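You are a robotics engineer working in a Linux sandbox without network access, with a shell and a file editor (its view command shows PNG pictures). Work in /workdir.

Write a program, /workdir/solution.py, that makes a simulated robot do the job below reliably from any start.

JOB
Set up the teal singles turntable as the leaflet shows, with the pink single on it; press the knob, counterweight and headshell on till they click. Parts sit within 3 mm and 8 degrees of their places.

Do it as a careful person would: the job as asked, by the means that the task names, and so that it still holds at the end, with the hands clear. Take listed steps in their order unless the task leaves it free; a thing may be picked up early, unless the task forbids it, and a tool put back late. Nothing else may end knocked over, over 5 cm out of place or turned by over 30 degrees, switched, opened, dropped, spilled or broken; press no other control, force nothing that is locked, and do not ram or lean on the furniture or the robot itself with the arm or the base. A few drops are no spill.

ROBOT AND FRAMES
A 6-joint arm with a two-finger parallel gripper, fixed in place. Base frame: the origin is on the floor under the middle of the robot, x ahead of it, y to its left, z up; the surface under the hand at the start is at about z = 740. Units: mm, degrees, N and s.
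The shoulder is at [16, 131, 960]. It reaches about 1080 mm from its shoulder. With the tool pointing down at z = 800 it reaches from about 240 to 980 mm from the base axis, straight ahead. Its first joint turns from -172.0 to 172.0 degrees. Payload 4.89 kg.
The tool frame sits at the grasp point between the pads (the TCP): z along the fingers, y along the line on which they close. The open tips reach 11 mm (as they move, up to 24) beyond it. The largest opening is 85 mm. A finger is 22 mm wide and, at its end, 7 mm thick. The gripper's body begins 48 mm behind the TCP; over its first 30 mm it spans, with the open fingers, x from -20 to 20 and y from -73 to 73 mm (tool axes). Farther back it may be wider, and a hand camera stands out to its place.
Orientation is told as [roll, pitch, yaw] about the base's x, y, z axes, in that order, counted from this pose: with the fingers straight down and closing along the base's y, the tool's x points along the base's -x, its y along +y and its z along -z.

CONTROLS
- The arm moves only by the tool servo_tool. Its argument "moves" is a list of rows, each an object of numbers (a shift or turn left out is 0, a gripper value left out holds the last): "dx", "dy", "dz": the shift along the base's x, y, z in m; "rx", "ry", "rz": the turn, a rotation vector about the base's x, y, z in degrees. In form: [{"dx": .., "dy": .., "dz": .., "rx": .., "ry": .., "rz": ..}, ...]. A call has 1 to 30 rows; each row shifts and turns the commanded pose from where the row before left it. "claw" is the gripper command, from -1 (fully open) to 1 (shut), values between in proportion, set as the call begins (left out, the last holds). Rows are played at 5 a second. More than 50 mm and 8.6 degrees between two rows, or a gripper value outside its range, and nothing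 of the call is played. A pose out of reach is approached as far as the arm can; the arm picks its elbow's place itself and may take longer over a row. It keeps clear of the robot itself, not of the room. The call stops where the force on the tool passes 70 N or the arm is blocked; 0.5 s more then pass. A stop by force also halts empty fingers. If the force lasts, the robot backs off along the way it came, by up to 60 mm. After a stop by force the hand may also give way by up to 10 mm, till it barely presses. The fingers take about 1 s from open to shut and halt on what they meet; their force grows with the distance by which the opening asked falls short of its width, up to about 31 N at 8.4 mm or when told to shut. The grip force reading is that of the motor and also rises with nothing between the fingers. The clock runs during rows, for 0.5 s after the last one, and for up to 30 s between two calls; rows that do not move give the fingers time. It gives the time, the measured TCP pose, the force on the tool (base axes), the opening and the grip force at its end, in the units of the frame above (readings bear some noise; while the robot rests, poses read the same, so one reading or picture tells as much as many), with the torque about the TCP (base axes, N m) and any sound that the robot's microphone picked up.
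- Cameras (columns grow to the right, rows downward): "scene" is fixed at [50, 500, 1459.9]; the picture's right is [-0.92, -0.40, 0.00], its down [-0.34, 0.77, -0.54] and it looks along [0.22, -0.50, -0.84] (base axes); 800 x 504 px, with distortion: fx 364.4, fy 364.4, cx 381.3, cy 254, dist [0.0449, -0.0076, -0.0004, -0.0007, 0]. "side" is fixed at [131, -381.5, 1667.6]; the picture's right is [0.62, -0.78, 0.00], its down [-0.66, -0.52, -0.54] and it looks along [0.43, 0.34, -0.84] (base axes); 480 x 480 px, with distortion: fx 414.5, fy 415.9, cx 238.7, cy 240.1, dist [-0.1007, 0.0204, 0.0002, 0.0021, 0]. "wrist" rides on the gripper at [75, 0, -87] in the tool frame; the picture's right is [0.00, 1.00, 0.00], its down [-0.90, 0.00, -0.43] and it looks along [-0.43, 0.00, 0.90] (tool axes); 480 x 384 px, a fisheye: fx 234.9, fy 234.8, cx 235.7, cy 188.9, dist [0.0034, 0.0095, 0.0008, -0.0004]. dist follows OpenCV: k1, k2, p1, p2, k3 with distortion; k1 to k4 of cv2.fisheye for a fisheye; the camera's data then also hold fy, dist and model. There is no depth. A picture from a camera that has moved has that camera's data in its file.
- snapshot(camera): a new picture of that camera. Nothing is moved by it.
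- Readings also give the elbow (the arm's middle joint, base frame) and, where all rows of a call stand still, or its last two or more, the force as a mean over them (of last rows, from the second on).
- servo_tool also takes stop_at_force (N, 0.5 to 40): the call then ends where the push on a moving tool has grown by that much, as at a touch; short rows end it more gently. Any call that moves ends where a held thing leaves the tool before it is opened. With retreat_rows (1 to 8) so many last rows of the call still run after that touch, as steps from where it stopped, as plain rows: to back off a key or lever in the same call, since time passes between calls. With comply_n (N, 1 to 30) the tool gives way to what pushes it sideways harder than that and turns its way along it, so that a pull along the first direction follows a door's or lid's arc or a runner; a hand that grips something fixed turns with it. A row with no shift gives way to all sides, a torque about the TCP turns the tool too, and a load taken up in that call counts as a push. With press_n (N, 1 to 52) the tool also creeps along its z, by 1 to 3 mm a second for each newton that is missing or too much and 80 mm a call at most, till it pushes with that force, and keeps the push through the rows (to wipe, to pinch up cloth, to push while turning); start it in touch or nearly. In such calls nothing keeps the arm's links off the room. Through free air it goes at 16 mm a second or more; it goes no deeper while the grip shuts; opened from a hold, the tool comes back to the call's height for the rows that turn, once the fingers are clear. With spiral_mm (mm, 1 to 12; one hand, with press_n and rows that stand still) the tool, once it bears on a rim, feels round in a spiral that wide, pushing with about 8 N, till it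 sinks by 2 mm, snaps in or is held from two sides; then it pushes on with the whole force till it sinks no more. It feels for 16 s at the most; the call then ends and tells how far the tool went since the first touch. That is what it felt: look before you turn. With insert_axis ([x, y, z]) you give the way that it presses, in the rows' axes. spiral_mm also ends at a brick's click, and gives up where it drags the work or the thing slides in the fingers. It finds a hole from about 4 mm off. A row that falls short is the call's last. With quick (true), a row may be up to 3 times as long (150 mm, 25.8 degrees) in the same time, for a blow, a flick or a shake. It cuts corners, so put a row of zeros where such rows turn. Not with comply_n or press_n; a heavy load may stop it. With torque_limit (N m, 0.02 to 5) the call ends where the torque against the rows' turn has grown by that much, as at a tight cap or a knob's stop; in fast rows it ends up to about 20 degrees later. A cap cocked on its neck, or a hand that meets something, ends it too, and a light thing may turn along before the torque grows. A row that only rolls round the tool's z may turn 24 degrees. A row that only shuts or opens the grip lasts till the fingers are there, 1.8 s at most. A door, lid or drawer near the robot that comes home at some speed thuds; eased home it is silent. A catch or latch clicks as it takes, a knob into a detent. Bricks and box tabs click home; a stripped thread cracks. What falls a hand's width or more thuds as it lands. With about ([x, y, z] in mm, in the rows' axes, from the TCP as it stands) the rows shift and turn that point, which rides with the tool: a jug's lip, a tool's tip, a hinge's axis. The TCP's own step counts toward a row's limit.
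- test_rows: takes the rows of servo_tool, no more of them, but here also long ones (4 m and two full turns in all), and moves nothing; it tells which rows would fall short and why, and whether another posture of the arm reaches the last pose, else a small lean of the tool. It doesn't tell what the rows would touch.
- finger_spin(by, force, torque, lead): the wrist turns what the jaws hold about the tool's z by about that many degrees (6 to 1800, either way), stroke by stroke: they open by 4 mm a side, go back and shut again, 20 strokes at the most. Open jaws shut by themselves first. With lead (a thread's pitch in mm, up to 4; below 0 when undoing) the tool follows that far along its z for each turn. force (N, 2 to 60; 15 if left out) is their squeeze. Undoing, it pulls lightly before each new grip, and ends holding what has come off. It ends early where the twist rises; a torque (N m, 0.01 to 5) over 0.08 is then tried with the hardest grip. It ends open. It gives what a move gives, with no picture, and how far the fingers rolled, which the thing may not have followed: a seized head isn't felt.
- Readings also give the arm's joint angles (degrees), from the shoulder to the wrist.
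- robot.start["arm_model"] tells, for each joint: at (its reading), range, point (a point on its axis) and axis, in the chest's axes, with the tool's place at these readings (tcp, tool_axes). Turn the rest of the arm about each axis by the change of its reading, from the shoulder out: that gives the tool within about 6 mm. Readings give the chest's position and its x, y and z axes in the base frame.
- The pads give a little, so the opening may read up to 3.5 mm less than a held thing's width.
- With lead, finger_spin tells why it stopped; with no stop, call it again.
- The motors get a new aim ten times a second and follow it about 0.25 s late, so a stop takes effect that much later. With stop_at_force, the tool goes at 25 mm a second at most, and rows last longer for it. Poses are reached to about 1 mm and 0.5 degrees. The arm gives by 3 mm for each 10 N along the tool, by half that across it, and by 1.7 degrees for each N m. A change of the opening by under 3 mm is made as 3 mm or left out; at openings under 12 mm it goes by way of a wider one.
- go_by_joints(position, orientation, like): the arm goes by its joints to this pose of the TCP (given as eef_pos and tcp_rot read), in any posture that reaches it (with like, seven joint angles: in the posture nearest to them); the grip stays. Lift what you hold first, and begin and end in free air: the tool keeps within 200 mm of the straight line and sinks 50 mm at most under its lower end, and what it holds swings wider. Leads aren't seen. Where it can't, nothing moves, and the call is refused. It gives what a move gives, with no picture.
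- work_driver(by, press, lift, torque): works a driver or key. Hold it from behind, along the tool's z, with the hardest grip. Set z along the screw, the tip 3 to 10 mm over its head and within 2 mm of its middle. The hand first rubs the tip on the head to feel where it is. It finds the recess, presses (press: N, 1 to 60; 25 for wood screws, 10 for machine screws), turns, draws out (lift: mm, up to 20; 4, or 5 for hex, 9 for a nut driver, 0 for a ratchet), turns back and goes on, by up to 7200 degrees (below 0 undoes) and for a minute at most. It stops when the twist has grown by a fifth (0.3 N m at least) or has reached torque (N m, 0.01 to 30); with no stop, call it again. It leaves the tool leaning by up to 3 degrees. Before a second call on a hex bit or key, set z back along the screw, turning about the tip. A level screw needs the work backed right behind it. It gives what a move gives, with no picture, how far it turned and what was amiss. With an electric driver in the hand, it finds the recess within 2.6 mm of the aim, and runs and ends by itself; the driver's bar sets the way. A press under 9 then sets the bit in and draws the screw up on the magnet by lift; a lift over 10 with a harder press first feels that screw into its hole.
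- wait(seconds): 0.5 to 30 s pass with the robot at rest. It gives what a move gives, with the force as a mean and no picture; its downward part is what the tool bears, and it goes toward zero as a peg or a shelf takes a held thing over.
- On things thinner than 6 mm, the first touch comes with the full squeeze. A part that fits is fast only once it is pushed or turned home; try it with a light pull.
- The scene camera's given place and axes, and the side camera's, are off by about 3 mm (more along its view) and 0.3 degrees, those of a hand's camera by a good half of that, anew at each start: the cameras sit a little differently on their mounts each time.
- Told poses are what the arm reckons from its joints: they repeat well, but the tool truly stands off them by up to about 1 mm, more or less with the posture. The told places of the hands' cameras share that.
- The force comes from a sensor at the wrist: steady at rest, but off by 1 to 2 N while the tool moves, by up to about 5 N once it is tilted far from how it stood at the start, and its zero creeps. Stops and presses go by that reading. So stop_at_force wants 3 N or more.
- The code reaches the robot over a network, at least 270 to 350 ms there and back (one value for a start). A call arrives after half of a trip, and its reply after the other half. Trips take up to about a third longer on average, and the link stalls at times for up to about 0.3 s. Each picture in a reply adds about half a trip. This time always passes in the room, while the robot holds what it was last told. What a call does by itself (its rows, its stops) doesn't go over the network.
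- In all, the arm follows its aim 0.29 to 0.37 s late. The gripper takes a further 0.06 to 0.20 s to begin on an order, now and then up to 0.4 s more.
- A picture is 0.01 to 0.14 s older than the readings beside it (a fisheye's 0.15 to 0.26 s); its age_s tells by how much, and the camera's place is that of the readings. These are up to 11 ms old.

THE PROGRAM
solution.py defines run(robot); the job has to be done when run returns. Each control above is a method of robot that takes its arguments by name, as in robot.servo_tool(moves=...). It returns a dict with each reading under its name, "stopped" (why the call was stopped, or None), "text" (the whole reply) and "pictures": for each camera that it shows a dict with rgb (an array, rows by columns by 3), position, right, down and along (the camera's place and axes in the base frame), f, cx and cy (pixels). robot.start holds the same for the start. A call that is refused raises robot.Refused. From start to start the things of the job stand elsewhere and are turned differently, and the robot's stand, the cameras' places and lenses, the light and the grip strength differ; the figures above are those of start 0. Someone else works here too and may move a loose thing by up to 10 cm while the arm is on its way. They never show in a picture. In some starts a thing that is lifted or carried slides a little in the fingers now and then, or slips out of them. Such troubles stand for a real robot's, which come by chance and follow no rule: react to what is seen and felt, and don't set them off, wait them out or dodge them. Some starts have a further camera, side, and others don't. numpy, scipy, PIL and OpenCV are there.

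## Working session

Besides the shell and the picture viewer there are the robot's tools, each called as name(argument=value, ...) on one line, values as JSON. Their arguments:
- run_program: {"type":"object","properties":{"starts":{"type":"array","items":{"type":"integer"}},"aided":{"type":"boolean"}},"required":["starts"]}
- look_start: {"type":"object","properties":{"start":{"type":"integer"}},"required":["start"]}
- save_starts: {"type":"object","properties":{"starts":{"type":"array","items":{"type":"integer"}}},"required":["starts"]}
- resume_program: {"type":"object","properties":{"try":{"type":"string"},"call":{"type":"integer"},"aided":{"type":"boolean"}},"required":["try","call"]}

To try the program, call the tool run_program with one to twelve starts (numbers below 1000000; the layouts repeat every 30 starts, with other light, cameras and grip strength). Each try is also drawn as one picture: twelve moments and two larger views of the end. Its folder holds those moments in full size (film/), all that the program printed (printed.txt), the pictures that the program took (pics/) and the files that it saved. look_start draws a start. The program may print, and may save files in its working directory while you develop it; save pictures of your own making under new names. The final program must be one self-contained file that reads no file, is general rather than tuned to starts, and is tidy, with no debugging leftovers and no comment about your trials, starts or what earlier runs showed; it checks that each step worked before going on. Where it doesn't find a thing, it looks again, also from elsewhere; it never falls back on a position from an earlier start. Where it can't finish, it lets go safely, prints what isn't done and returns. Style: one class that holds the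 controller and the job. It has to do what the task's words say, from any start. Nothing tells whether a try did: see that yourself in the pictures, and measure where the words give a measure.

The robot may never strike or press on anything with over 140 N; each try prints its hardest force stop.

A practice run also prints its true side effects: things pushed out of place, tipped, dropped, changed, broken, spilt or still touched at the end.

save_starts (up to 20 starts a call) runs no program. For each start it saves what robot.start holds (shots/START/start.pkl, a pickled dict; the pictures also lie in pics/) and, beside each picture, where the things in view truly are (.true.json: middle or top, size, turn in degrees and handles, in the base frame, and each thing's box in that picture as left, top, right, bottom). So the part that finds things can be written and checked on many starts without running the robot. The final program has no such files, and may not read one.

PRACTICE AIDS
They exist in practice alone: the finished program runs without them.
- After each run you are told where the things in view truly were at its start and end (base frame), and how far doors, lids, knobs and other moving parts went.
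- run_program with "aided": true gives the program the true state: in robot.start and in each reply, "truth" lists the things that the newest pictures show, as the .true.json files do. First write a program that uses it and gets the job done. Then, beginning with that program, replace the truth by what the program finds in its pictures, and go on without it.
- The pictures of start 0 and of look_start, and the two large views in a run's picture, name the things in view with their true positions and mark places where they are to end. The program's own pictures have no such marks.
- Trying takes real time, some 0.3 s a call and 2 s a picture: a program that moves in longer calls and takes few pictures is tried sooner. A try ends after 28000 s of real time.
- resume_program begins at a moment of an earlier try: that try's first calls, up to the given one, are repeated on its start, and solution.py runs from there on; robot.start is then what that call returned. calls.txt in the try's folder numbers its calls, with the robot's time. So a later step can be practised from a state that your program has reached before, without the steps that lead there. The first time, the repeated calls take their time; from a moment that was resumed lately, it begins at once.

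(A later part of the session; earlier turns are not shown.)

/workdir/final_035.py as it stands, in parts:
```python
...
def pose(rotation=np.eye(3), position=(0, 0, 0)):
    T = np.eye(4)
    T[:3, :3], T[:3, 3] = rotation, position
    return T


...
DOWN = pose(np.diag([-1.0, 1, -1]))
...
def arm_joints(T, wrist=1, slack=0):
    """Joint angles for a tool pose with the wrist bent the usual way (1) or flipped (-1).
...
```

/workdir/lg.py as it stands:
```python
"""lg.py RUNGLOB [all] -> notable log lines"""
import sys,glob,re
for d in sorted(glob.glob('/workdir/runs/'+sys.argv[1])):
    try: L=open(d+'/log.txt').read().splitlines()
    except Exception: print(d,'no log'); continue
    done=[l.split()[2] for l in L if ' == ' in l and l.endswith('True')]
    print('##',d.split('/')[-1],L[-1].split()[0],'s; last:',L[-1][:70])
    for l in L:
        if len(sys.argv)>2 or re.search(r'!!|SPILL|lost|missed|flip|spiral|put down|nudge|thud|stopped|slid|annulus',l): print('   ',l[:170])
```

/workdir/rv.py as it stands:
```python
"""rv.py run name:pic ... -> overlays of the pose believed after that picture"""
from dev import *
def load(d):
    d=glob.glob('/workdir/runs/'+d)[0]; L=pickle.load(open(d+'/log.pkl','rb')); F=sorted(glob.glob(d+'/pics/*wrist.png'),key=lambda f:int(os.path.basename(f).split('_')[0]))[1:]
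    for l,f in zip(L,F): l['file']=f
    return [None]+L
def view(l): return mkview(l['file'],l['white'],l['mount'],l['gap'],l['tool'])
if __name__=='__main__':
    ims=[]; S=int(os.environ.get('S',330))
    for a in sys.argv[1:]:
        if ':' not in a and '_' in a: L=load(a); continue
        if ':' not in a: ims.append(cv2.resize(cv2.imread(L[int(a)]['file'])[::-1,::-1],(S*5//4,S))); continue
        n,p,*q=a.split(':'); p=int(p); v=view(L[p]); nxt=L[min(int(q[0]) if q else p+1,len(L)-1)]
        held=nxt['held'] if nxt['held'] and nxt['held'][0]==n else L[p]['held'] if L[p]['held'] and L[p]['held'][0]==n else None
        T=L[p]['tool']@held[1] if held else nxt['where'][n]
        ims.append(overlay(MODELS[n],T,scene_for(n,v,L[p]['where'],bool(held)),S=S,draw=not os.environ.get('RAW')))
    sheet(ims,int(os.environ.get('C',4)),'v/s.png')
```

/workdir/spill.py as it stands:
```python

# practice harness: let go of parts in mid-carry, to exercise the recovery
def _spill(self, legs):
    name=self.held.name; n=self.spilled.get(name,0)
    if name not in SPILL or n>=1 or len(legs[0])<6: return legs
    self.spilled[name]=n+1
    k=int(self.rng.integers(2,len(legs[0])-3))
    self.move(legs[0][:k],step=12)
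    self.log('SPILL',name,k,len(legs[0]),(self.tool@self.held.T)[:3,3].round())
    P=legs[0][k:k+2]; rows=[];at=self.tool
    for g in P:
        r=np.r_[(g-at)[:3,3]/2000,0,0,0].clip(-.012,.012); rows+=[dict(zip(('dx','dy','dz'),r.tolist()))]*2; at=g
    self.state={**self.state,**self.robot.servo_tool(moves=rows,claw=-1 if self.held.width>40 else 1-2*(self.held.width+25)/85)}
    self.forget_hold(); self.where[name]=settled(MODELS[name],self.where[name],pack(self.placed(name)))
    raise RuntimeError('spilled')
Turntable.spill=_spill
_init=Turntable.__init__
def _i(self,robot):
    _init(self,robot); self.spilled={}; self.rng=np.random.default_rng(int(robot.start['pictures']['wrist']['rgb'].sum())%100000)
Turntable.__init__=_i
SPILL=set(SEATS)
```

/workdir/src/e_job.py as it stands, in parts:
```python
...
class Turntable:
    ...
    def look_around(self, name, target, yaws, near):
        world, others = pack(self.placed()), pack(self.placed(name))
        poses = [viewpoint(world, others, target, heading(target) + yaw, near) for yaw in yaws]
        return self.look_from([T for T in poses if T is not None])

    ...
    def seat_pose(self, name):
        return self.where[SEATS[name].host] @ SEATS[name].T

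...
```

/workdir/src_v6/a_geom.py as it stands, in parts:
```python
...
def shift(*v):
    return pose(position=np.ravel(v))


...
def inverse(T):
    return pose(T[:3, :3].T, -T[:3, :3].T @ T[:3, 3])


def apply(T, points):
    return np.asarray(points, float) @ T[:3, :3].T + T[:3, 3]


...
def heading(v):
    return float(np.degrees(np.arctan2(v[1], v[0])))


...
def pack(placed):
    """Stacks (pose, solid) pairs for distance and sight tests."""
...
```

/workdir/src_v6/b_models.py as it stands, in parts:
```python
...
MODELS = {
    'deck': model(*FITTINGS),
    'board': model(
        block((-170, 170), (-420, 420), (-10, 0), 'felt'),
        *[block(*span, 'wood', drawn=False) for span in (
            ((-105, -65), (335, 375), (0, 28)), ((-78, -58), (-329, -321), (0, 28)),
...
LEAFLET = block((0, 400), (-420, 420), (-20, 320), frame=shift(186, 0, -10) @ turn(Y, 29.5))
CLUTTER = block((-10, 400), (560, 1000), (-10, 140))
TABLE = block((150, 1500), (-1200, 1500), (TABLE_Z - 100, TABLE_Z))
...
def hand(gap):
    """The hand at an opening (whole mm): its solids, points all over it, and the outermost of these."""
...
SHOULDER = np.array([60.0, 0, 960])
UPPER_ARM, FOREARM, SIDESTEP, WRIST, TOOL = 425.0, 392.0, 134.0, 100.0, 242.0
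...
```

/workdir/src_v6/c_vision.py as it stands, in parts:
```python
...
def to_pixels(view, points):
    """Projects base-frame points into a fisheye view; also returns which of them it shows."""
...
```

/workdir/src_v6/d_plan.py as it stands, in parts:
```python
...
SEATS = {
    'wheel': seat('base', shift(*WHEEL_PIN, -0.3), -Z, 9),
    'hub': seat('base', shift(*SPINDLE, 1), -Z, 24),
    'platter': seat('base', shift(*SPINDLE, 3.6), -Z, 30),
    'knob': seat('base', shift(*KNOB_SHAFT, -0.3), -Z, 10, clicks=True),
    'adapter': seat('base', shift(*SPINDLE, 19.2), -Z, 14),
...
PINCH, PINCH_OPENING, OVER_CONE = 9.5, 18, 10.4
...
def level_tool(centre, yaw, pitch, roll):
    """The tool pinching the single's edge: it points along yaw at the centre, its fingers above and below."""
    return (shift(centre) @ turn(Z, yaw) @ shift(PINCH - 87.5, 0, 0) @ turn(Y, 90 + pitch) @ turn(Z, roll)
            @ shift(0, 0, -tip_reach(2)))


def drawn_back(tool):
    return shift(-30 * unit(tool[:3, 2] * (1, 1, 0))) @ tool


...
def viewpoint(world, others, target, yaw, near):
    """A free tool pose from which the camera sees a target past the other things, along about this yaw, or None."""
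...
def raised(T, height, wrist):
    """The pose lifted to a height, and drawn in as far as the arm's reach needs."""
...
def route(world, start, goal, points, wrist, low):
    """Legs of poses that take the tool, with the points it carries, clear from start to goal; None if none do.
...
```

View /workdir/v/around.png

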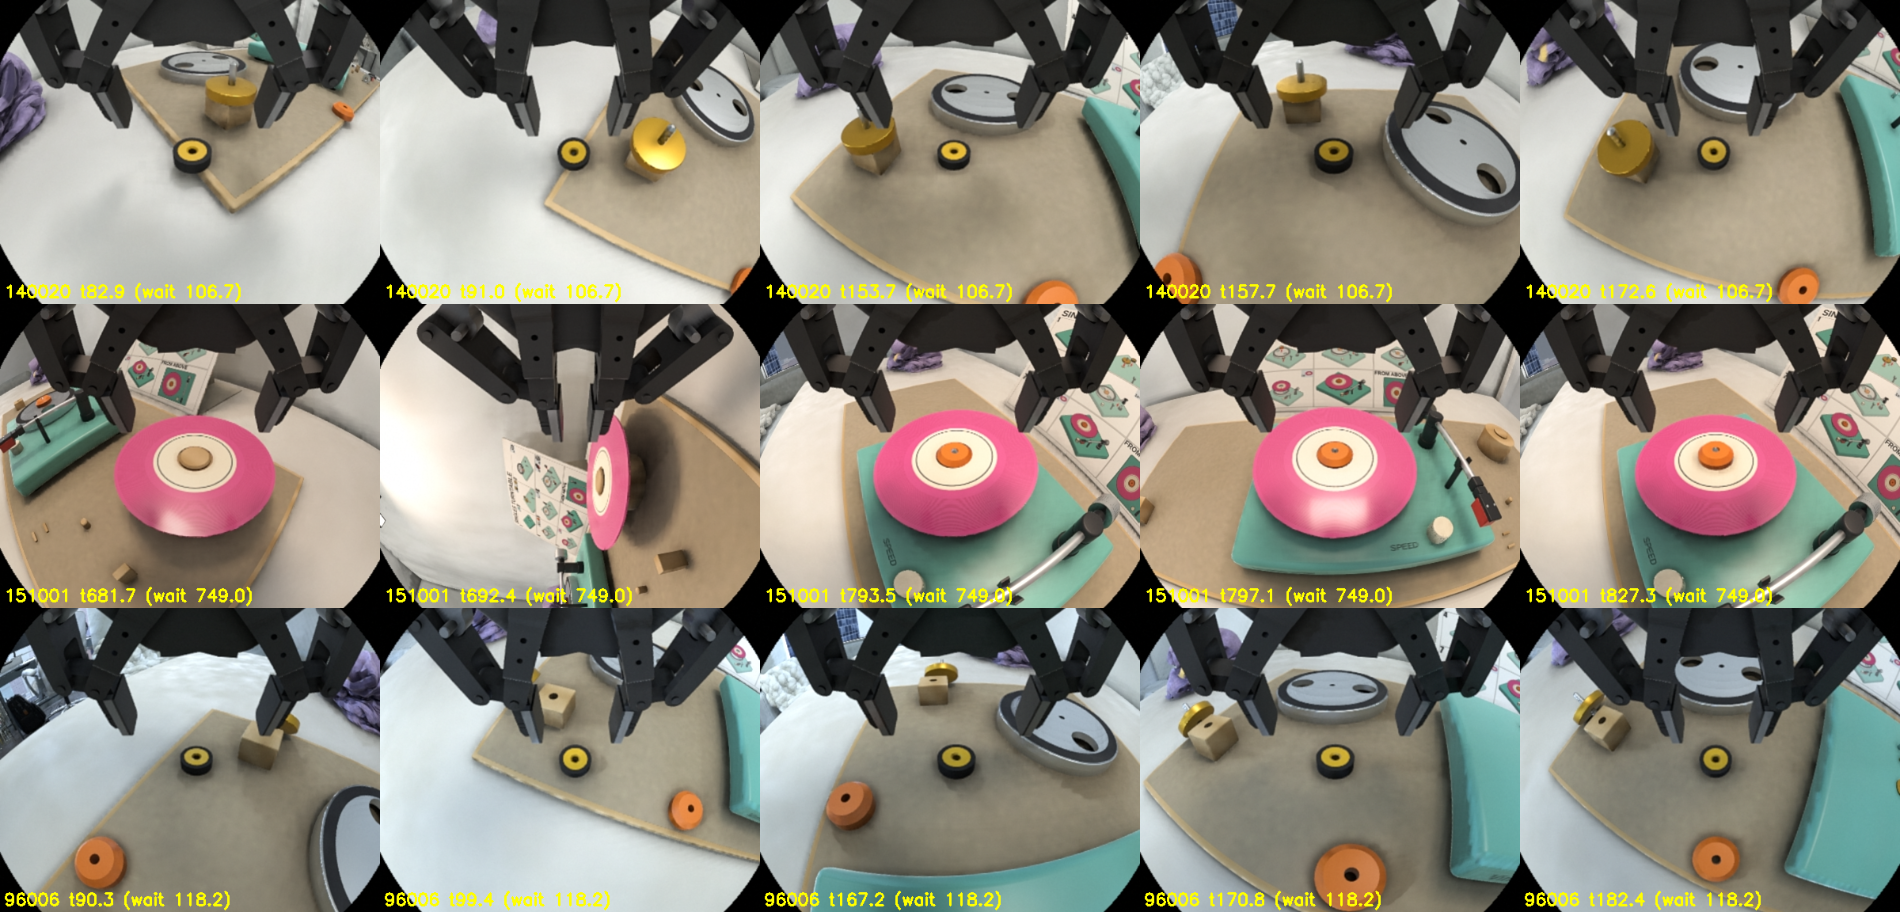

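```bash
cd /workdir && awk '$2>685 && $2<765' runs/036_start151001/calls.txt | tr '\n' ';'; echo; awk '$2>630 && $2<715' runs/034_start251/calls.txt | tr '\n' ';'; grep "plan single" runs/034_start251/log.txt; cat x5.py | head -20
```

```text
282 687.7 s servo_tool;283 692.1 s servo_tool;284 692.4 s snapshot;285 694.7 s servo_tool;286 697.9 s servo_tool;287 699.4 s servo_tool;288 700.8 s servo_tool;289 702.2 s servo_tool;290 704.1 s servo_tool;291 706.7 s servo_tool;292 714.7 s servo_tool;293 721.7 s servo_tool;294 726.2 s servo_tool;295 727.6 s servo_tool;296 729.0 s servo_tool;297 730.4 s servo_tool;298 734.4 s servo_tool;299 735.8 s servo_tool;300 737.8 s servo_tool;301 740.0 s servo_tool;302 742.2 s servo_tool;303 743.5 s servo_tool;304 746.8 s servo_tool;305 749.0 s wait;306 751.0 s servo_tool;307 752.2 s servo_tool;308 757.8 s servo_tool;309 758.1 s snapshot;310 760.7 s servo_tool;311 761.0 s snapshot;312 763.7 s servo_tool;313 764.0 s snapshot;
277 631.4 s servo_tool;278 634.2 s servo_tool;279 634.5 s snapshot;280 637.6 s servo_tool;281 637.9 s snapshot;282 641.0 s servo_tool;283 641.4 s snapshot;284 644.5 s servo_tool;285 644.8 s snapshot;286 647.9 s servo_tool;287 648.2 s snapshot;288 651.4 s servo_tool;289 651.7 s snapshot;290 655.6 s servo_tool;291 657.4 s servo_tool;292 660.7 s go_by_joints;293 662.9 s servo_tool;294 663.2 s snapshot;295 665.4 s servo_tool;296 668.8 s servo_tool;297 670.1 s servo_tool;298 671.9 s servo_tool;299 674.5 s servo_tool;300 674.8 s snapshot;301 682.2 s servo_tool;302 686.5 s servo_tool;303 686.9 s snapshot;304 688.4 s servo_tool;305 689.7 s servo_tool;306 691.1 s servo_tool;307 697.7 s servo_tool;308 699.0 s servo_tool;309 700.9 s servo_tool;310 703.0 s servo_tool;311 705.2 s servo_tool;312 707.0 s servo_tool;313 712.2 s go_by_joints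;314 714.2 s servo_tool;315 714.5 s snapshot;651 plan single [(-10, 14, -1, 90), (-20, 12, -1, 90)]
def run(robot):
    j=Turntable(robot); rng=np.random.default_rng(int(robot.start['eef_pos'][0]*10+robot.start['eef_pos'][1]*7)%1000+int(np.mean(robot.start['pictures']['wrist']['rgb'])*1000)); marks=[]
    def true():
        t=j.truth['weight']; return shift(t['centre'])@turn(Z,t.get('turn',t.get('turned',t.get('yaw',0)))+90)@turn(Y,t['tilt'])
    try:
        j.survey(); j.locate('weight'); j.log(j.truth['weight'])
        for k in range(4):
            for _ in range(60):
                x,y=((rng.uniform(-330,-186),rng.uniform(-420,420)),(rng.uniform(-170,100),rng.choice([-1,1])*rng.uniform(436,500)),(rng.uniform(-190,-184),rng.uniform(-400,400)),(rng.uniform(-280,-186),rng.uniform(-500,500)))[k]
                spot=apply(j.where['board'],(x,y,-10))
                if distance(pack([(P,s) for P,s in j.placed('weight') if s is not TABLE and s.tone!='felt']),spot+10*Z)[0]<50: continue
                goals=rests('weight',np.eye(4) if k==3 else ALONG_Y,spot)
                goals=np.vstack(goals) if k==3 else goals[rng.integers(12)]
                plan=plan_grip('weight',j.where['weight'],j.placed('weight'),goals,25*Z)
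                if plan: break
            else: continue
            j.pick('weight',plan); goal=plan_place(j.held,j.placed(),goals,25*Z)
            tool=goal@inverse(j.held.T); j.travel(shift(25*Z)@tool); j.feel(shift(-2*Z)@tool,4); j.let_go()
            a=len(j.pictures); j.look_over(); b=len(j.pictures)
            j.look_around('weight',np.array(j.truth['weight']['centre']),np.array([-65,0,65]),145)
```

```bash
cd /workdir && cat > solution.py <<'E'
def run(robot):
    print(robot.start['text'][:1200])
    print(robot.start['stopped'], robot.start['joint angles'], robot.start['eef_pos'], robot.start['tcp_rot'])
E
```

```text
(no output)
```

resume_program(try="036_start151001", call=304)

```text
start 151001: the program ran to its end; ended at 747 s after 0 calls; force stops 0; side effects: none; picture: runs/038_start151001/film.png
truly, at the start (base frame, mm): singles turntable middle [640.0, -50.0, 794.0], turned -90.0 degrees; spindle hub middle [586.0, 354.0, 771.0], turned -16.0 degrees; drive wheel middle [513.0, 305.0, 755.0], turned 26.0 degrees; small platter middle [720.0, 235.0, 758.0], turned -82.0 degrees; centre adapter middle [535.0, 150.0, 756.0], turned -16.0 degrees; pink vinyl single middle [722.0, -350.0, 796.0], turned -90.0 degrees; short tonearm middle [580.0, -341.0, 764.0], turned 171.0 degrees; red headshell middle [530.0, -354.0, 758.0], turned -10.0 degrees; tonearm counterweight middle [532.0, -255.0, 763.0], turned 0.0 degrees; cream speed knob middle [465.0, -282.0, 748.0], turned -93.0 degrees; beige felt board middle [660.0, -50.0, 770.0], turned -90.0 degrees; turntable leaflet middle [958.0, -37.0, 873.0], turned -92.0 degrees
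truly, at the end (base frame, mm): singles turntable middle [640.0, -50.0, 794.0], turned -90.0 degrees; spindle hub middle [640.0, -10.0, 796.0], turned -97.0 degrees; drive wheel middle [695.0, -10.0, 795.0], turned -4.0 degrees; small platter middle [640.0, -10.0, 802.0], turned -90.0 degrees; centre adapter middle [640.0, -10.0, 816.0], turned -30.0 degrees; pink vinyl single middle [639.0, -10.0, 818.0], turned 100.0 degrees; short tonearm middle [648.0, -145.0, 822.0], turned -90.0 degrees; red headshell middle [559.0, -144.0, 829.0], turned -90.0 degrees; tonearm counterweight middle [719.0, -145.0, 833.0], turned 92.0 degrees; cream speed knob middle [554.0, -108.0, 798.0], turned -93.0 degrees; beige felt board middle [660.0, -50.0, 770.0], turned -90.0 degrees; turntable leaflet middle [958.0, -37.0, 873.0], turned -92.0 degrees
t: 746.8
eef_pos: [673.2, 103.0, 908.4]
tcp_rot: [60.0, 20.5, 116.8]
wrist_force: [-4.7, -1.1, 1.1]
wrist_torque: [0.12, -0.45, 0.23]
finger_gap: 85.3
grip_force: 0.1
joint angles: [7.3, 59.5, 0.0, 40.6, 41.8, 117.0, -82.3]
elbow: [422.1, 54.0, 1176.2]
joints allow a turn about the tool's z of: [250.0, -90.0]
chest position: [-0.0, 0.1, 960.2]
chest axes: [[1.0, 0.0, 0.0], [0.0, 1.0, 0.0], [0.0, 0.0, 1.0]]
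None [7.3, 59.5, 0.0, 40.6, 41.8, 117.0, -82.3] [673.2, 103.0, 908.4] [60.0, 20.5, 116.8]
```

```bash
cd /workdir && python build.py >/dev/null; python - <<'E'
from dev import *
R=Rotation.from_euler('xyz',[60.0,20.5,116.8],degrees=True).as_matrix()
T=pose(R@DOWN[:3,:3],[673.2,103.0,908.4])
print(T.round(2), arm_joints(T,1), arm_joints(T,1,slack=8))
E
sed -n '/^def arm_joints/,/^def /p' solution.py | head -40; python build.py final; cmp solution.py final_035.py && echo same
```

```text
[[  0.42  -0.58  -0.69 673.2 ]
 [ -0.84   0.05  -0.55 103.  ]
 [  0.35   0.81  -0.47 908.4 ]
 [  0.     0.     0.     1.  ]] [  7.31  59.52  40.58  41.81 117.   -82.32] [  7.31  59.52  40.58  41.81 117.   -82.32]
def arm_joints(T, wrist=1, slack=0):
    """Joint angles for a tool pose with the wrist bent the usual way (1) or flipped (-1).

    None if the pose is out of reach, or more than slack degrees into the margin kept at the joints' ends.
    """
    x, z = T[:3, 0], T[:3, 2]
    knuckle = T[:3, 3] - TOOL * z - SHOULDER
    if np.hypot(*knuckle[:2]) < 260:
        return None
    q1 = np.arctan2(knuckle[1], knuckle[0]) - np.arcsin(SIDESTEP / np.hypot(*knuckle[:2]))
    out, left = np.array([np.cos(q1), np.sin(q1), 0]), np.array([-np.sin(q1), np.cos(q1), 0])
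    link = wrist * unit(np.cross(z, left))
    ahead, up = (knuckle - WRIST * link) @ np.c_[out, Z]
    cosine = (ahead ** 2 + up ** 2 - UPPER_ARM ** 2 - FOREARM ** 2) / (2 * UPPER_ARM * FOREARM)
    if abs(cosine) > 1:
        return None
    q3 = np.arccos(cosine)
    q2 = np.arctan2(ahead, up) - np.arctan2(FOREARM * np.sin(q3), UPPER_ARM + FOREARM * cosine)
    joints = np.degrees([q1, q2, q3, q2 + q3 - np.arctan2(-link[2], link @ out),
                         wrist * np.arccos(np.clip(z @ left, -1, 1)), np.arctan2(-x @ np.cross(z, link), -x @ link)])
    joints[3] = wrap(joints[3] - 100) + 100
    within = (joints >= JOINT_RANGE[:, 0] - slack).all() and (joints <= JOINT_RANGE[:, 1] + slack).all()
    return joints if within and abs(joints[4]) > 12 - slack else None


def tool_at(position, yaw=0.0, pitch=0.0):
1961 lines
same
```

```bash
cd /workdir && python build.py
```

```text
2015 lines
```

run_program(starts=[151001,281])

```text
start 151001: the program ran to its end; ended at 797 s after 342 calls; force stops 0; side effects: none; picture: runs/039_start151001/film.png
truly, at the start (base frame, mm): singles turntable middle [640.0, -50.0, 794.0], turned -90.0 degrees; spindle hub middle [586.0, 354.0, 771.0], turned -16.0 degrees; drive wheel middle [513.0, 305.0, 755.0], turned 26.0 degrees; small platter middle [720.0, 235.0, 758.0], turned -82.0 degrees; centre adapter middle [535.0, 150.0, 756.0], turned -16.0 degrees; pink vinyl single middle [722.0, -350.0, 796.0], turned -90.0 degrees; short tonearm middle [580.0, -341.0, 764.0], turned 171.0 degrees; red headshell middle [530.0, -354.0, 758.0], turned -10.0 degrees; tonearm counterweight middle [532.0, -255.0, 763.0], turned 0.0 degrees; cream speed knob middle [465.0, -282.0, 748.0], turned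 -93.0 degrees; beige felt board middle [660.0, -50.0, 770.0], turned -90.0 degrees; turntable leaflet middle [958.0, -37.0, 873.0], turned -92.0 degrees
truly, at the end (base frame, mm): singles turntable middle [640.0, -50.0, 794.0], turned -90.0 degrees; spindle hub middle [640.0, -10.0, 796.0], turned -98.0 degrees; drive wheel middle [695.0, -10.0, 795.0], turned -7.0 degrees; small platter middle [641.0, -10.0, 802.0], turned -90.0 degrees; centre adapter middle [641.0, -9.0, 816.0], turned -32.0 degrees; pink vinyl single middle [641.0, -9.0, 811.0], turned 100.0 degrees; short tonearm middle [648.0, -145.0, 822.0], turned -90.0 degrees; red headshell middle [559.0, -145.0, 829.0], turned -90.0 degrees; tonearm counterweight middle [719.0, -145.0, 833.0], turned -96.0 degrees; cream speed knob middle [554.0, -108.0, 798.0], turned -93.0 degrees; beige felt board middle [660.0, -50.0, 770.0], turned -90.0 degrees; turntable leaflet middle [958.0, -37.0, 873.0], turned -92.0 degrees

start 281: the program ran to its end; ended at 1021 s after 423 calls; force stops 0; side effects: none; picture: runs/039_start281/film.png
truly, at the start (base frame, mm): singles turntable middle [640.0, -50.0, 794.0], turned -90.0 degrees; spindle hub middle [586.0, 354.0, 771.0], turned -16.0 degrees; drive wheel middle [513.0, 305.0, 755.0], turned 26.0 degrees; small platter middle [720.0, 235.0, 758.0], turned -82.0 degrees; centre adapter middle [535.0, 150.0, 756.0], turned -16.0 degrees; pink vinyl single middle [722.0, -350.0, 796.0], turned -90.0 degrees; short tonearm middle [580.0, -341.0, 764.0], turned 171.0 degrees; red headshell middle [530.0, -354.0, 758.0], turned -10.0 degrees; tonearm counterweight middle [532.0, -255.0, 763.0], turned 0.0 degrees; cream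 speed knob middle [465.0, -282.0, 748.0], turned -93.0 degrees
truly, at the end (base frame, mm): singles turntable middle [646.0, -48.0, 794.0], turned -93.0 degrees; spindle hub middle [647.0, -8.0, 796.0], turned -104.0 degrees; drive wheel middle [702.0, -10.0, 795.0], turned -7.0 degrees; small platter middle [648.0, -8.0, 802.0], turned -93.0 degrees; centre adapter middle [647.0, -8.0, 816.0], turned -34.0 degrees; pink vinyl single middle [646.0, -8.0, 811.0], turned -102.0 degrees; short tonearm middle [649.0, -143.0, 822.0], turned -92.0 degrees; red headshell middle [561.0, -140.0, 829.0], turned -92.0 degrees; tonearm counterweight middle [720.0, -145.0, 833.0], turned -93.0 degrees; cream speed knob middle [557.0, -102.0, 798.0], turned -98.0 degrees; beige felt board middle [660.0, -50.0, 770.0], turned -90.0 degrees; turntable leaflet middle [958.0, -37.0, 873.0], turned -92.0 degrees
```

```bash
cd /workdir && python lg.py '039_*' | cut -c1-220; grep "plan single" runs/039_*/log.txt; python build.py final; cmp solution.py final_035.py && echo same
```

```text
## 039_start151001 789 s; last: 789   refit weight p95 by [ 0.3 -0.  -0. ] [ 0. -0.  0.] t-0.37 e0.53 
    726 !! the arm fell short
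## 039_start281 1013 s; last: 1013   refit weight p113 by [ 0.5 -0.1 -0.1] [-0. -0.  0.] t-0.41 e0.5
    765 nudge 6.6005035037504385 [0.93 0.36 0.  ]
    798 nudge 5.5757539013219635 [0.95 0.31 0.  ]
    832 nudge 5.602409484091053 [0.95 0.31 0.  ]
    864 nudge 5.471893175771076 [0.96 0.29 0.  ]
    897 nudge 5.065867476760779 [0.96 0.27 0.  ]
    929 nudge 4.929906720231736 [0.95 0.3  0.  ]
    950 !! the single does not go into its place
runs/039_start151001/log.txt:660 plan single [(60, 8, 1, 90), (-110, 3, 1, 90)]
runs/039_start281/log.txt:685 plan single [(-10, 14, -1, 90), (-20, 12, -1, 90)]
1961 lines
same
```

```bash
cd /workdir && python build.py >/dev/null; awk '$1>=680' runs/039_start281/log.txt | cut -c1-160 | head -50; python - <<'E'
from rv import *
L=load('039_start281')
print(len(L))
for i in range(76,len(L)-1):
    w=L[i]['where']
    if 'single' in w:
        S=inverse(w['base']@SEATS['single'].T)@w['single']
        if i%3==0: print(i,S[:3,3].round(1),S[:3,2].round(2),w['base'][:3,3].round(1))
E
```

```text
685   single p77 at [ 722.  -349.1  795.6] tilt 0 s4.1 t0.86 e0.75 1.0/0.79 1.0/0.81 1.0/0.79 
685 == single [339.9  81.5 -14.8] False
685 plan single [(-10, 14, -1, 90), (-20, 12, -1, 90)]
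698   refit single p78 by [ 1.1 -0.5  0. ] [-0.  0.  0.] t0.67 e0.59 sh0.84
715   gap 3.2 for 2 force [-0.4, 0.4, 2.2]
741   gap 2.9 force [0.5, 0.9, 2.5] off [-0.1  0.2  0.9]
765   confirm base p83 by [ 1.4  0.2 -0. ] [ 0. -0. -0.] e0.25 n1571
765   single p83 at [646.7  -6.9 810.4] tilt 0 s3.6 t0.79 e0.71 1.0/0.77 1.0/0.77 1.0/0.75 
765 == single [-2.4  6.2 -0.5] False
765 nudge 6.6005035037504385 [0.93 0.36 0.  ]
798   confirm base p86 by [ 0.2 -0.1 -0. ] [ 0. -0. -0.] e0.26 n1574
798   single p86 at [646.   -7.6 810.5] tilt 0 s3.6 t0.79 e0.72 1.0/0.77 1.0/0.77 1.0/0.76 
798 == single [-1.8  5.3 -0.4] False
798 nudge 5.5757539013219635 [0.95 0.31 0.  ]
832   confirm base p89 by [ 0.1  0.1 -0. ] [ 0. -0. -0.] e0.25 n1573
832   single p89 at [646.2  -7.6 810.3] tilt 0 s3.5 t0.79 e0.70 1.0/0.78 1.0/0.76 1.0/0.72 
832 == single [-1.8  5.3 -0.5] False
832 nudge 5.602409484091053 [0.95 0.31 0.  ]
864   confirm base p92 by [ 0.   0.1 -0. ] [-0.  -0.  -0.1] e0.25 n1572
864   single p92 at [646.1  -7.6 810.4] tilt 0 s3.6 t0.79 e0.71 1.0/0.77 1.0/0.77 1.0/0.75 
864 == single [-1.6  5.2 -0.4] False
864 nudge 5.471893175771076 [0.96 0.29 0.  ]
897   confirm base p95 by [ 0.2  0.1 -0. ] [-0.  -0.  -0.1] e0.26 n1579
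897   single p95 at [646.1  -7.7 810.5] tilt 0 s3.5 t0.79 e0.70 1.0/0.78 1.0/0.75 1.0/0.73 
897 == single [-1.4  4.9 -0.3] False
897 nudge 5.065867476760779 [0.96 0.27 0.  ]
929   confirm base p98 by [ 0.3  0.1 -0.1] [ 0.  -0.  -0.1] e0.25 n1574
929   single p98 at [646.2  -7.5 810.2] tilt 0 s3.6 t0.79 e0.72 1.0/0.78 1.0/0.78 1.0/0.75 
929 == single [-1.5  4.7 -0.4] False
929 nudge 4.929906720231736 [0.95 0.3  0.  ]
950 !! the single does not go into its place
988   confirm base p107 by [0.3 0.2 0.1] [ 0.   0.1 -0.2] e0.48 n2167
1003   single p110 at [646.2  -7.8 810.6] tilt 0 s3.8 t0.79 e0.74 1.0/0.78 1.0/0.78 1.0/0.80 
1003 == single [ 0.6 -0.7 -0.2] True
1013   confirm base p113 by [-0.3  0.1  0.1] [-0.1  0.  -0. ] e0.54 n2126
1013   refit tonearm p113 by [-0.1 -0.   0.1] [0.1 0.1 0.1] t0.09 e0.42 sh0.91
1013   refit weight p113 by [ 0.5 -0.1 -0.1] [-0. -0.  0.] t-0.41 e0.54 sh0.48
114
78 [339.9  81.5 -14.8] [0. 0. 1.] [639.3 -49.5 790.2]
81 [0. 0. 0.] [0. 0. 1.] [639.3 -49.5 790.2]
84 [0. 0. 0.] [0. 0. 1.] [640.7 -49.3 790.2]
87 [0. 0. 0.] [0. 0. 1.] [640.9 -49.4 790.2]
90 [0. 0. 0.] [-0.  0.  1.] [641.  -49.3 790.1]
93 [0. 0. 0.] [0. 0. 1.] [641.  -49.2 790.1]
96 [0. 0. 0.] [-0.  0.  1.] [641.2 -49.1 790.1]
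99 [0. 0. 0.] [0. 0. 1.] [641.5 -49.  790. ]
102 [0. 0. 0.] [0. 0. 1.] [641.5 -49.  790. ]
105 [0. 0. 0.] [0. 0. 1.] [641.5 -49.  790. ]
108 [ 2.1 -5.3 -0.1] [-0. -0.  1.] [645.3 -47.1 790.1]
111 [ 0.6 -0.7 -0.2] [-0.  0.  1.] [645.3 -47.1 790.1]
```

```bash
cd /workdir && awk '$1>=640 && $1<686' runs/039_start281/log.txt | cut -c1-140; awk '$2>695 && $2<762' runs/039_start281/calls.txt | cut -d' ' -f1,2,4| tr '\n' ';'; python - <<'E'
from rv import *
L=load('039_start281')
ims=[]
B=L[78]['where']['base']
for p in (74,76,78,79,80,81):
    v=view(L[p]); im=cv2.resize(cv2.imread(L[p]['file']),None,fx=1.25,fy=1.25)
    k=im.shape[1]/480
    pts=np.vstack([apply(B,MODELS['base'].edges[:,:3])]+[apply(L[78]['where'][n],MODELS[n].edges[::2,:3]) for n in ('knob','adapter','tonearm')])
    uv=to_pixels(v,pts)[0]
    for u in uv:
        if np.isfinite(u).all() and abs(u).max()<2000: cv2.circle(im,(int((u[0]+.5)*k),int((u[1]+.5)*k)),1,(0,255,255),-1)
    im=im[::-1,::-1].copy(); cv2.putText(im,str(p),(5,25),0,0.8,(0,255,255),2); ims.append(im)
cv2.imwrite('v/s.png',np.vstack([np.hstack(ims[:3]),np.hstack(ims[3:])]))
E
```

```text
644   hold weight p71 by [-1.1  0.2 -0.3] [0.  0.6 0. ] s0.40 t-0.47 e0.46 sh1.00 
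644   loose weight p71 by [-0.1  0.2 -1.9] [0.  0.4 0. ] s0.46 t-0.45 e0.48 sh1.00 
644   confirm base p71 by [-0.6 -0.2  0.1] [ 0.  -0.   0.1] e0.65 n416
644   refit tonearm p71 by [ 0.1 -0.   0. ] [ 0. -0.  0.] t0.43 e0.36 sh0.68
656     heard: snap 25.9
656   short 0.2 off [ 0.2 -0.6  0.5] [1.0, 0.2, 0.1]
674   confirm base p74 by [ 0.3 -0.  -0. ] [ 0.  -0.   0.1] e0.48 n2297
674   refit tonearm p74 by [-0.4  0.6  0. ] [0.1 0.2 0.6] t0.06 e0.40 sh0.92
674   refit weight p74 by [ 0.4  0.1 -0. ] [-0.   0.   0.1] t-0.45 e0.53 sh0.75
685   single p77 at [ 722.  -349.1  795.6] tilt 0 s4.1 t0.86 e0.75 1.0/0.79 1.0/0.81 1.0/0.79 
685 == single [339.9  81.5 -14.8] False
685 plan single [(-10, 14, -1, 90), (-20, 12, -1, 90)]
283 695.9 go_by_joints;284 698.2 servo_tool;285 698.5 snapshot;286 700.9 servo_tool;287 702.4 servo_tool;288 703.9 servo_tool;289 705.3 servo_tool;290 708.5 servo_tool;291 710.0 servo_tool;292 711.5 servo_tool;293 713.1 servo_tool;294 714.9 servo_tool;295 717.4 servo_tool;296 717.8 snapshot;297 725.4 servo_tool;298 729.8 servo_tool;299 730.1 snapshot;300 731.8 servo_tool;301 733.3 servo_tool;302 734.7 servo_tool;303 741.2 servo_tool;304 742.9 servo_tool;305 744.8 servo_tool;306 746.2 servo_tool;307 748.5 servo_tool;308 750.0 servo_tool;309 755.3 go_by_joints;310 757.4 servo_tool;311 757.8 snapshot;312 761.0 servo_tool;313 761.4 snapshot;
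```

View /workdir/v/s.png

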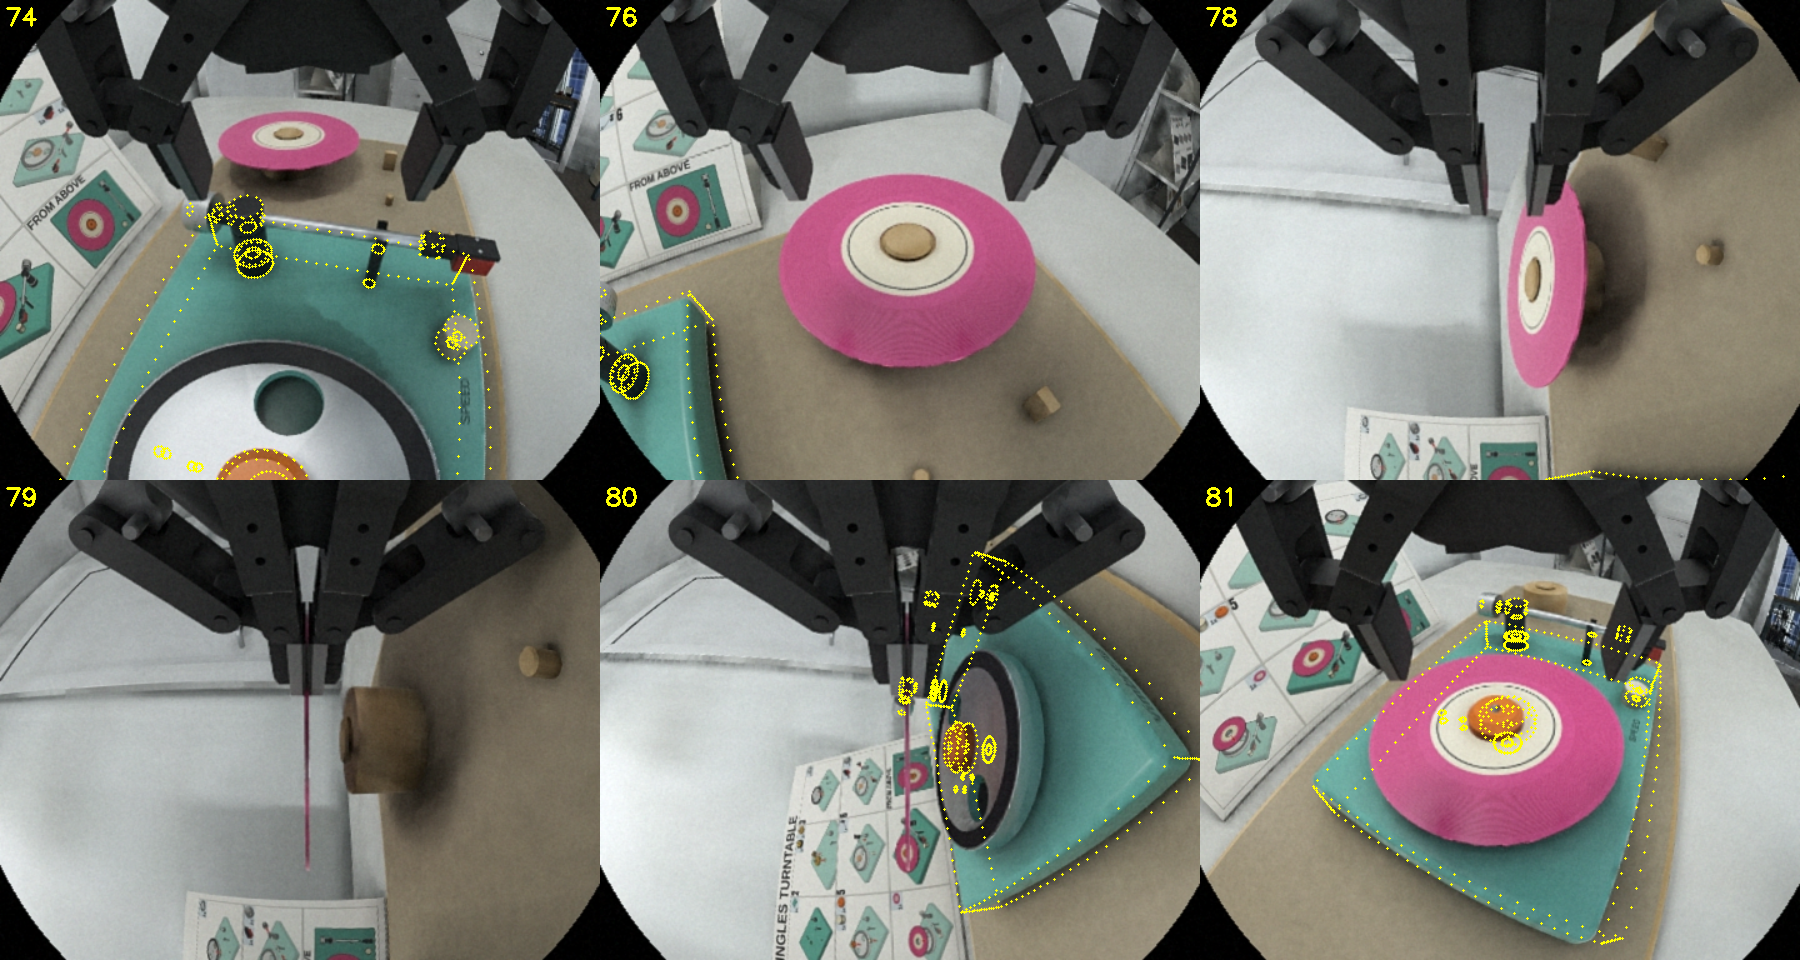

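```bash
cd /workdir && python - <<'E'
from rv import *
for d,p in (('039_start281',80),('034_start251',None)):
    L=load(d)
    p=p or [i for i in range(1,len(L)) if L[i]['held'] and L[i]['held'][0]=='single'][-1]
    seat=L[p]['where']['base']@SEATS['single'].T
    tool=level_tool(seat[:3,3]+OVER_CONE*Z,-20,12,90)
    print(d,'at',L[p]['tool'][:3,3].round(1),'planned above',(shift((20+2.7*12)*Z)@tool)[:3,3].round(1))
    for nm,T in (('tool',tool),('back',drawn_back(tool)),*[(f'back+{h}',shift(h*Z)@drawn_back(tool)) for h in (20,50,70,120,180)]):
        k=T[:3,3]-TOOL*T[:3,2]-SHOULDER
        j=arm_joints(T,-1,slack=30)
        print('  ',nm,T[:3,3].round(),round(np.hypot(*k[:2]),1),None if j is None else j.round(),arm_joints(T,-1) is not None)
E
grep -n "raised(" src/*.py
```

```text
039_start281 at [543.1  25.  876.1] planned above [543.4  25.3 877.7]
   tool [543.  25. 825.] 281.8 [  -6.   23.  142.   62. -103.  -87.] True
   back [515.  36. 825.] 260.3 [  -4.   22.  145.   65. -105.  -87.] True
   back+20 [515.  36. 845.] 260.3 [  -4.   17.  145.   60. -105.  -87.] True
   back+50 [515.  36. 875.] 260.3 [  -4.   11.  144.   52. -105.  -87.] True
   back+70 [515.  36. 895.] 260.3 [  -4.    6.  143.   47. -105.  -87.] True
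   back+120 [515.  36. 945.] 260.3 [  -4.   -2.  140.   36. -105.  -87.] True
   back+180 [ 515.   36. 1005.] 260.3 [  -4.  -10.  135.   23. -105.  -87.] True
034_start251 at [543.9  25.8 878.6] planned above [544.1  25.2 878. ]
   tool [544.  25. 826.] 282.4 [  -6.   23.  142.   62. -103.  -87.] True
   back [516.  36. 826.] 260.9 [  -4.   22.  145.   64. -105.  -87.] True
   back+20 [516.  36. 846.] 260.9 [  -4.   17.  145.   60. -105.  -87.] True
   back+50 [516.  36. 876.] 260.9 [  -4.   11.  144.   52. -105.  -87.] True
   back+70 [516.  36. 896.] 260.9 [  -4.    6.  143.   47. -105.  -87.] True
   back+120 [516.  36. 946.] 260.9 [  -4.   -2.  140.   36. -105.  -87.] True
   back+180 [ 516.   36. 1006.] 260.9 [  -4.  -10.  135.   23. -105.  -87.] True
src/d_plan.py:328:def raised(T, height, wrist):
src/d_plan.py:358:        A, B = raised(start, height, wrist), raised(goal, height, wrist)
src/e_job.py:121:        self.move([raised(self.tool, self.tool[2, 3] + by, self.wrist)], step=15)
src/e_job.py:139:            if self.servo([[raised(self.tool, 1000, self.wrist)]], step=12 if self.held else 47) and self.tool[2, 3] < 940:
src/e_job.py:141:            goal = raised(goal, 1030, wrist)
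src/e_job.py:599:        self.travel(raised(before, before[2, 3] + 50, stance.wrist))
```

```bash
cd /workdir && awk '$2>700 && $2<735' runs/039_start151001/calls.txt | cut -d' ' -f1,2,4| tr '\n' ';'; echo; awk '$1>=690 && $1<=730' runs/039_start151001/log.txt | cut -c1-140; python - <<'E'
from rv import *
import re
L=load('039_start151001')
p=[i for i in range(1,len(L)) if L[i]['held'] and L[i]['held'][0]=='single'][-1]
W=dict(L[p]['where']); seat=W['base']@SEATS['single'].T; W['single']=seat
T=raised(drawn_back(level_tool(seat[:3,3]+OVER_CONE*Z,-110,3,90)),seat[2,3]+OVER_CONE+70,1)
print(T[:3,3].round(),arm_joints(T,1).round())
placed=lambda *o:[(P,s) for n,P in W.items() if n not in o for s in MODELS[n].bulk]+[(W['board'],s) for s in (LEAFLET,CLUTTER)]+[(np.eye(4),TABLE)]
target=apply(seat,MODELS['single'].middle)
for yaw in (-65,65):
    G=viewpoint(pack(placed()),pack(placed('single')),target,heading(target)+yaw,135+MODELS['single'].size/4)
    legs=route(pack(placed()),T,G,hand(85).points,1,False)
    print(yaw,[len(l) for l in legs],arm_joints(G,1).round())
    for P in [P for l in legs for P in l][:8]: print('   ',P[:3,3].round(),P[:3,2].round(2),arm_joints(P,1,8).round())
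E
cat runs/0{21,27,30,33,34}_*/log.txt | grep "confirm base" | sed 's/.* e\([0-9.-]*\) n\([0-9]*\)/\1 \2/' | awk '{b=($2<100)?"a<100":($2<400)?"b<400":($2<1000)?"c<1000":"d>1000"; n[b]++; if(!(b in m)||$1<m[b])m[b]=$1; if($1<0.4)l[b]++} END{for(b in n)print b,n[b],"min",m[b],"under0.4:",l[b]+0}' | sort
```

```text
295 701.0 servo_tool;296 705.4 servo_tool;297 705.8 snapshot;298 707.3 servo_tool;299 708.8 servo_tool;300 712.8 servo_tool;301 714.4 servo_tool;302 716.4 servo_tool;303 718.6 servo_tool;304 720.9 servo_tool;305 722.4 servo_tool;306 725.6 servo_tool;307 727.9 wait;308 729.9 servo_tool;309 731.1 servo_tool;
713   gap 1.7 force [-5.6, -0.5, 2.1] off [0.2 0.6 0. ]
726 !! the arm fell short
[684. 114. 891.] [ 16.  67.  41.  23. 144. -94.]
-65 [1, 18, 1] [ -4.  18. 114. 141. 108.  61.]
    [684. 114. 906.] [-0.34 -0.94 -0.05] [ 16.  66.  40.  22. 144. -94.]
    [678. 105. 903.] [-0.38 -0.92 -0.11] [ 15.  64.  44.  28. 142. -86.]
    [672.  97. 900.] [-0.42 -0.89 -0.17] [ 14.  61.  49.  35. 140. -77.]
    [667.  90. 896.] [-0.45 -0.86 -0.24] [ 13.  58.  53.  41. 138. -68.]
    [661.  83. 892.] [-0.47 -0.83 -0.31] [ 12.  55.  57.  48. 136. -60.]
    [657.  76. 888.] [-0.48 -0.79 -0.37] [ 11.  53.  61.  55. 134. -51.]
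    [653.  71. 885.] [-0.48 -0.76 -0.44] [  9.  50.  65.  61. 132. -42.]
    [649.  65. 881.] [-0.47 -0.72 -0.51] [  8.  47.  69.  68. 130. -34.]
65 [1, 18, 1] [-27.  16. 113. 129.  70. -91.]
    [684. 114. 921.] [-0.34 -0.94 -0.05] [ 16.  65.  40.  20. 144. -94.]
    [671.  95. 920.] [-0.44 -0.89 -0.11] [ 14.  63.  44.  26. 140. -94.]
    [658.  78. 917.] [-0.52 -0.83 -0.17] [ 11.  60.  48.  32. 136. -94.]
    [646.  63. 914.] [-0.6  -0.76 -0.25] [  9.  57.  52.  38. 132. -94.]
    [636.  50. 909.] [-0.65 -0.69 -0.32] [  6.  54.  56.  44. 128. -94.]
    [626.  39. 904.] [-0.69 -0.6  -0.4 ] [  4.  51.  60.  49. 123. -93.]
    [618.  30. 898.] [-0.72 -0.51 -0.48] [  2.  48.  64.  55. 119. -93.]
    [612.  22. 893.] [-0.72 -0.41 -0.56] [ -1.  45.  68.  61. 115. -93.]
a<100 2 min 0.31 under0.4: 2
b<400 342 min 0.33 under0.4: 4
c<1000 249 min 0.38 under0.4: 2
d>1000 444 min 0.41 under0.4: 0
```

```bash
cd /workdir && cat build.py | head -30; cat x6.py; python - <<'E'
from rv import *
L=load('039_start151001')
print([i for i in range(1,len(L)) if L[i]['held'] and L[i]['held'][0]=='single'])
E
```

```text
"""build.py [final] | [resume RUN PIC [extra.py]]"""
import glob,sys,re,pickle
s=''.join(open(f).read() for f in sorted(glob.glob('/workdir/src/[a-e]_*.py')))
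if 'final' in sys.argv: s=''.join(l for l in s.splitlines(True) if not l.rstrip().endswith('#D'))
else: s=s.replace('X, Y, Z = np.eye(3)\n','X, Y, Z = np.eye(3)\nnp.set_printoptions(suppress=True)\n')
if 'resume' in sys.argv:
    d=glob.glob('/workdir/runs/'+sys.argv[2])[0]; p=int(sys.argv[3]); L=pickle.load(open(d+'/log.pkl','rb'))
    snaps=[l.split()[0] for l in open(d+'/calls.txt') if 'snapshot' in l]; off=len(snaps)-len(L)
    st=L[min(p,len(L)-1)]; print('call',snaps[p-1+off],'offset',off,st.get('fitted'))
    s+=f'''
import pickle
def run(robot):
    j=Turntable(robot); st=pickle.loads({pickle.dumps({k:st.get(k) for k in ('where','mount','white','fitted')})!r})
    j.where,j.mount,j.white=st['where'],st['mount'],st['white']; j.fitted=st['fitted'] or []
    j.state=robot.wait(seconds=0.5)
    try: experiment(j)
    finally: pickle.dump(j.pictures, open('log.pkl', 'wb'))
'''+(open(sys.argv[4]).read() if len(sys.argv)>4 else 'def experiment(j):\n    j.survey=lambda: None\n    j.run()\n')
if 'spill' in sys.argv: s+=open('/workdir/spill.py').read()
compile(s,'s','exec'); open('/workdir/solution.py','w').write(s); print(len(s.splitlines()),'lines')
def experiment(j):
    try:
        for name in ('weight','single'): j.persist(j.install,name)
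        j.persist(j.inspect,'weight'); j.persist(j.free_hand)
    except RuntimeError as e: j.give_up(e)
[79, 80]
```

```bash
cd /workdir && cat > x7.py <<'E'
def experiment(j):
    j.where['single']=j.seat_pose('single')
    call=j.call
    def loud(control,**a):
        T=j.tool
        call(control,**a)
        if control=='servo_tool':
            print(len(a['moves']),'rows from',T[:3,3].round(),[[round(v,3) for v in m.values()] for m in a['moves'][:4]]); print(j.state['text'][:700])
    j.call=loud
    target=apply(j.where['single'],MODELS['single'].middle)
    try: j.look_around('single',target,np.array([-65,0,65]),135+MODELS['single'].size/4)
    except RuntimeError as e: print('!!',e)
E
python build.py resume 039_start151001 80 x7.py
```

```text
call 297 offset 0 ['wheel', 'hub', 'platter', 'knob', 'adapter', 'tonearm', 'headshell', 'weight']
2035 lines
```

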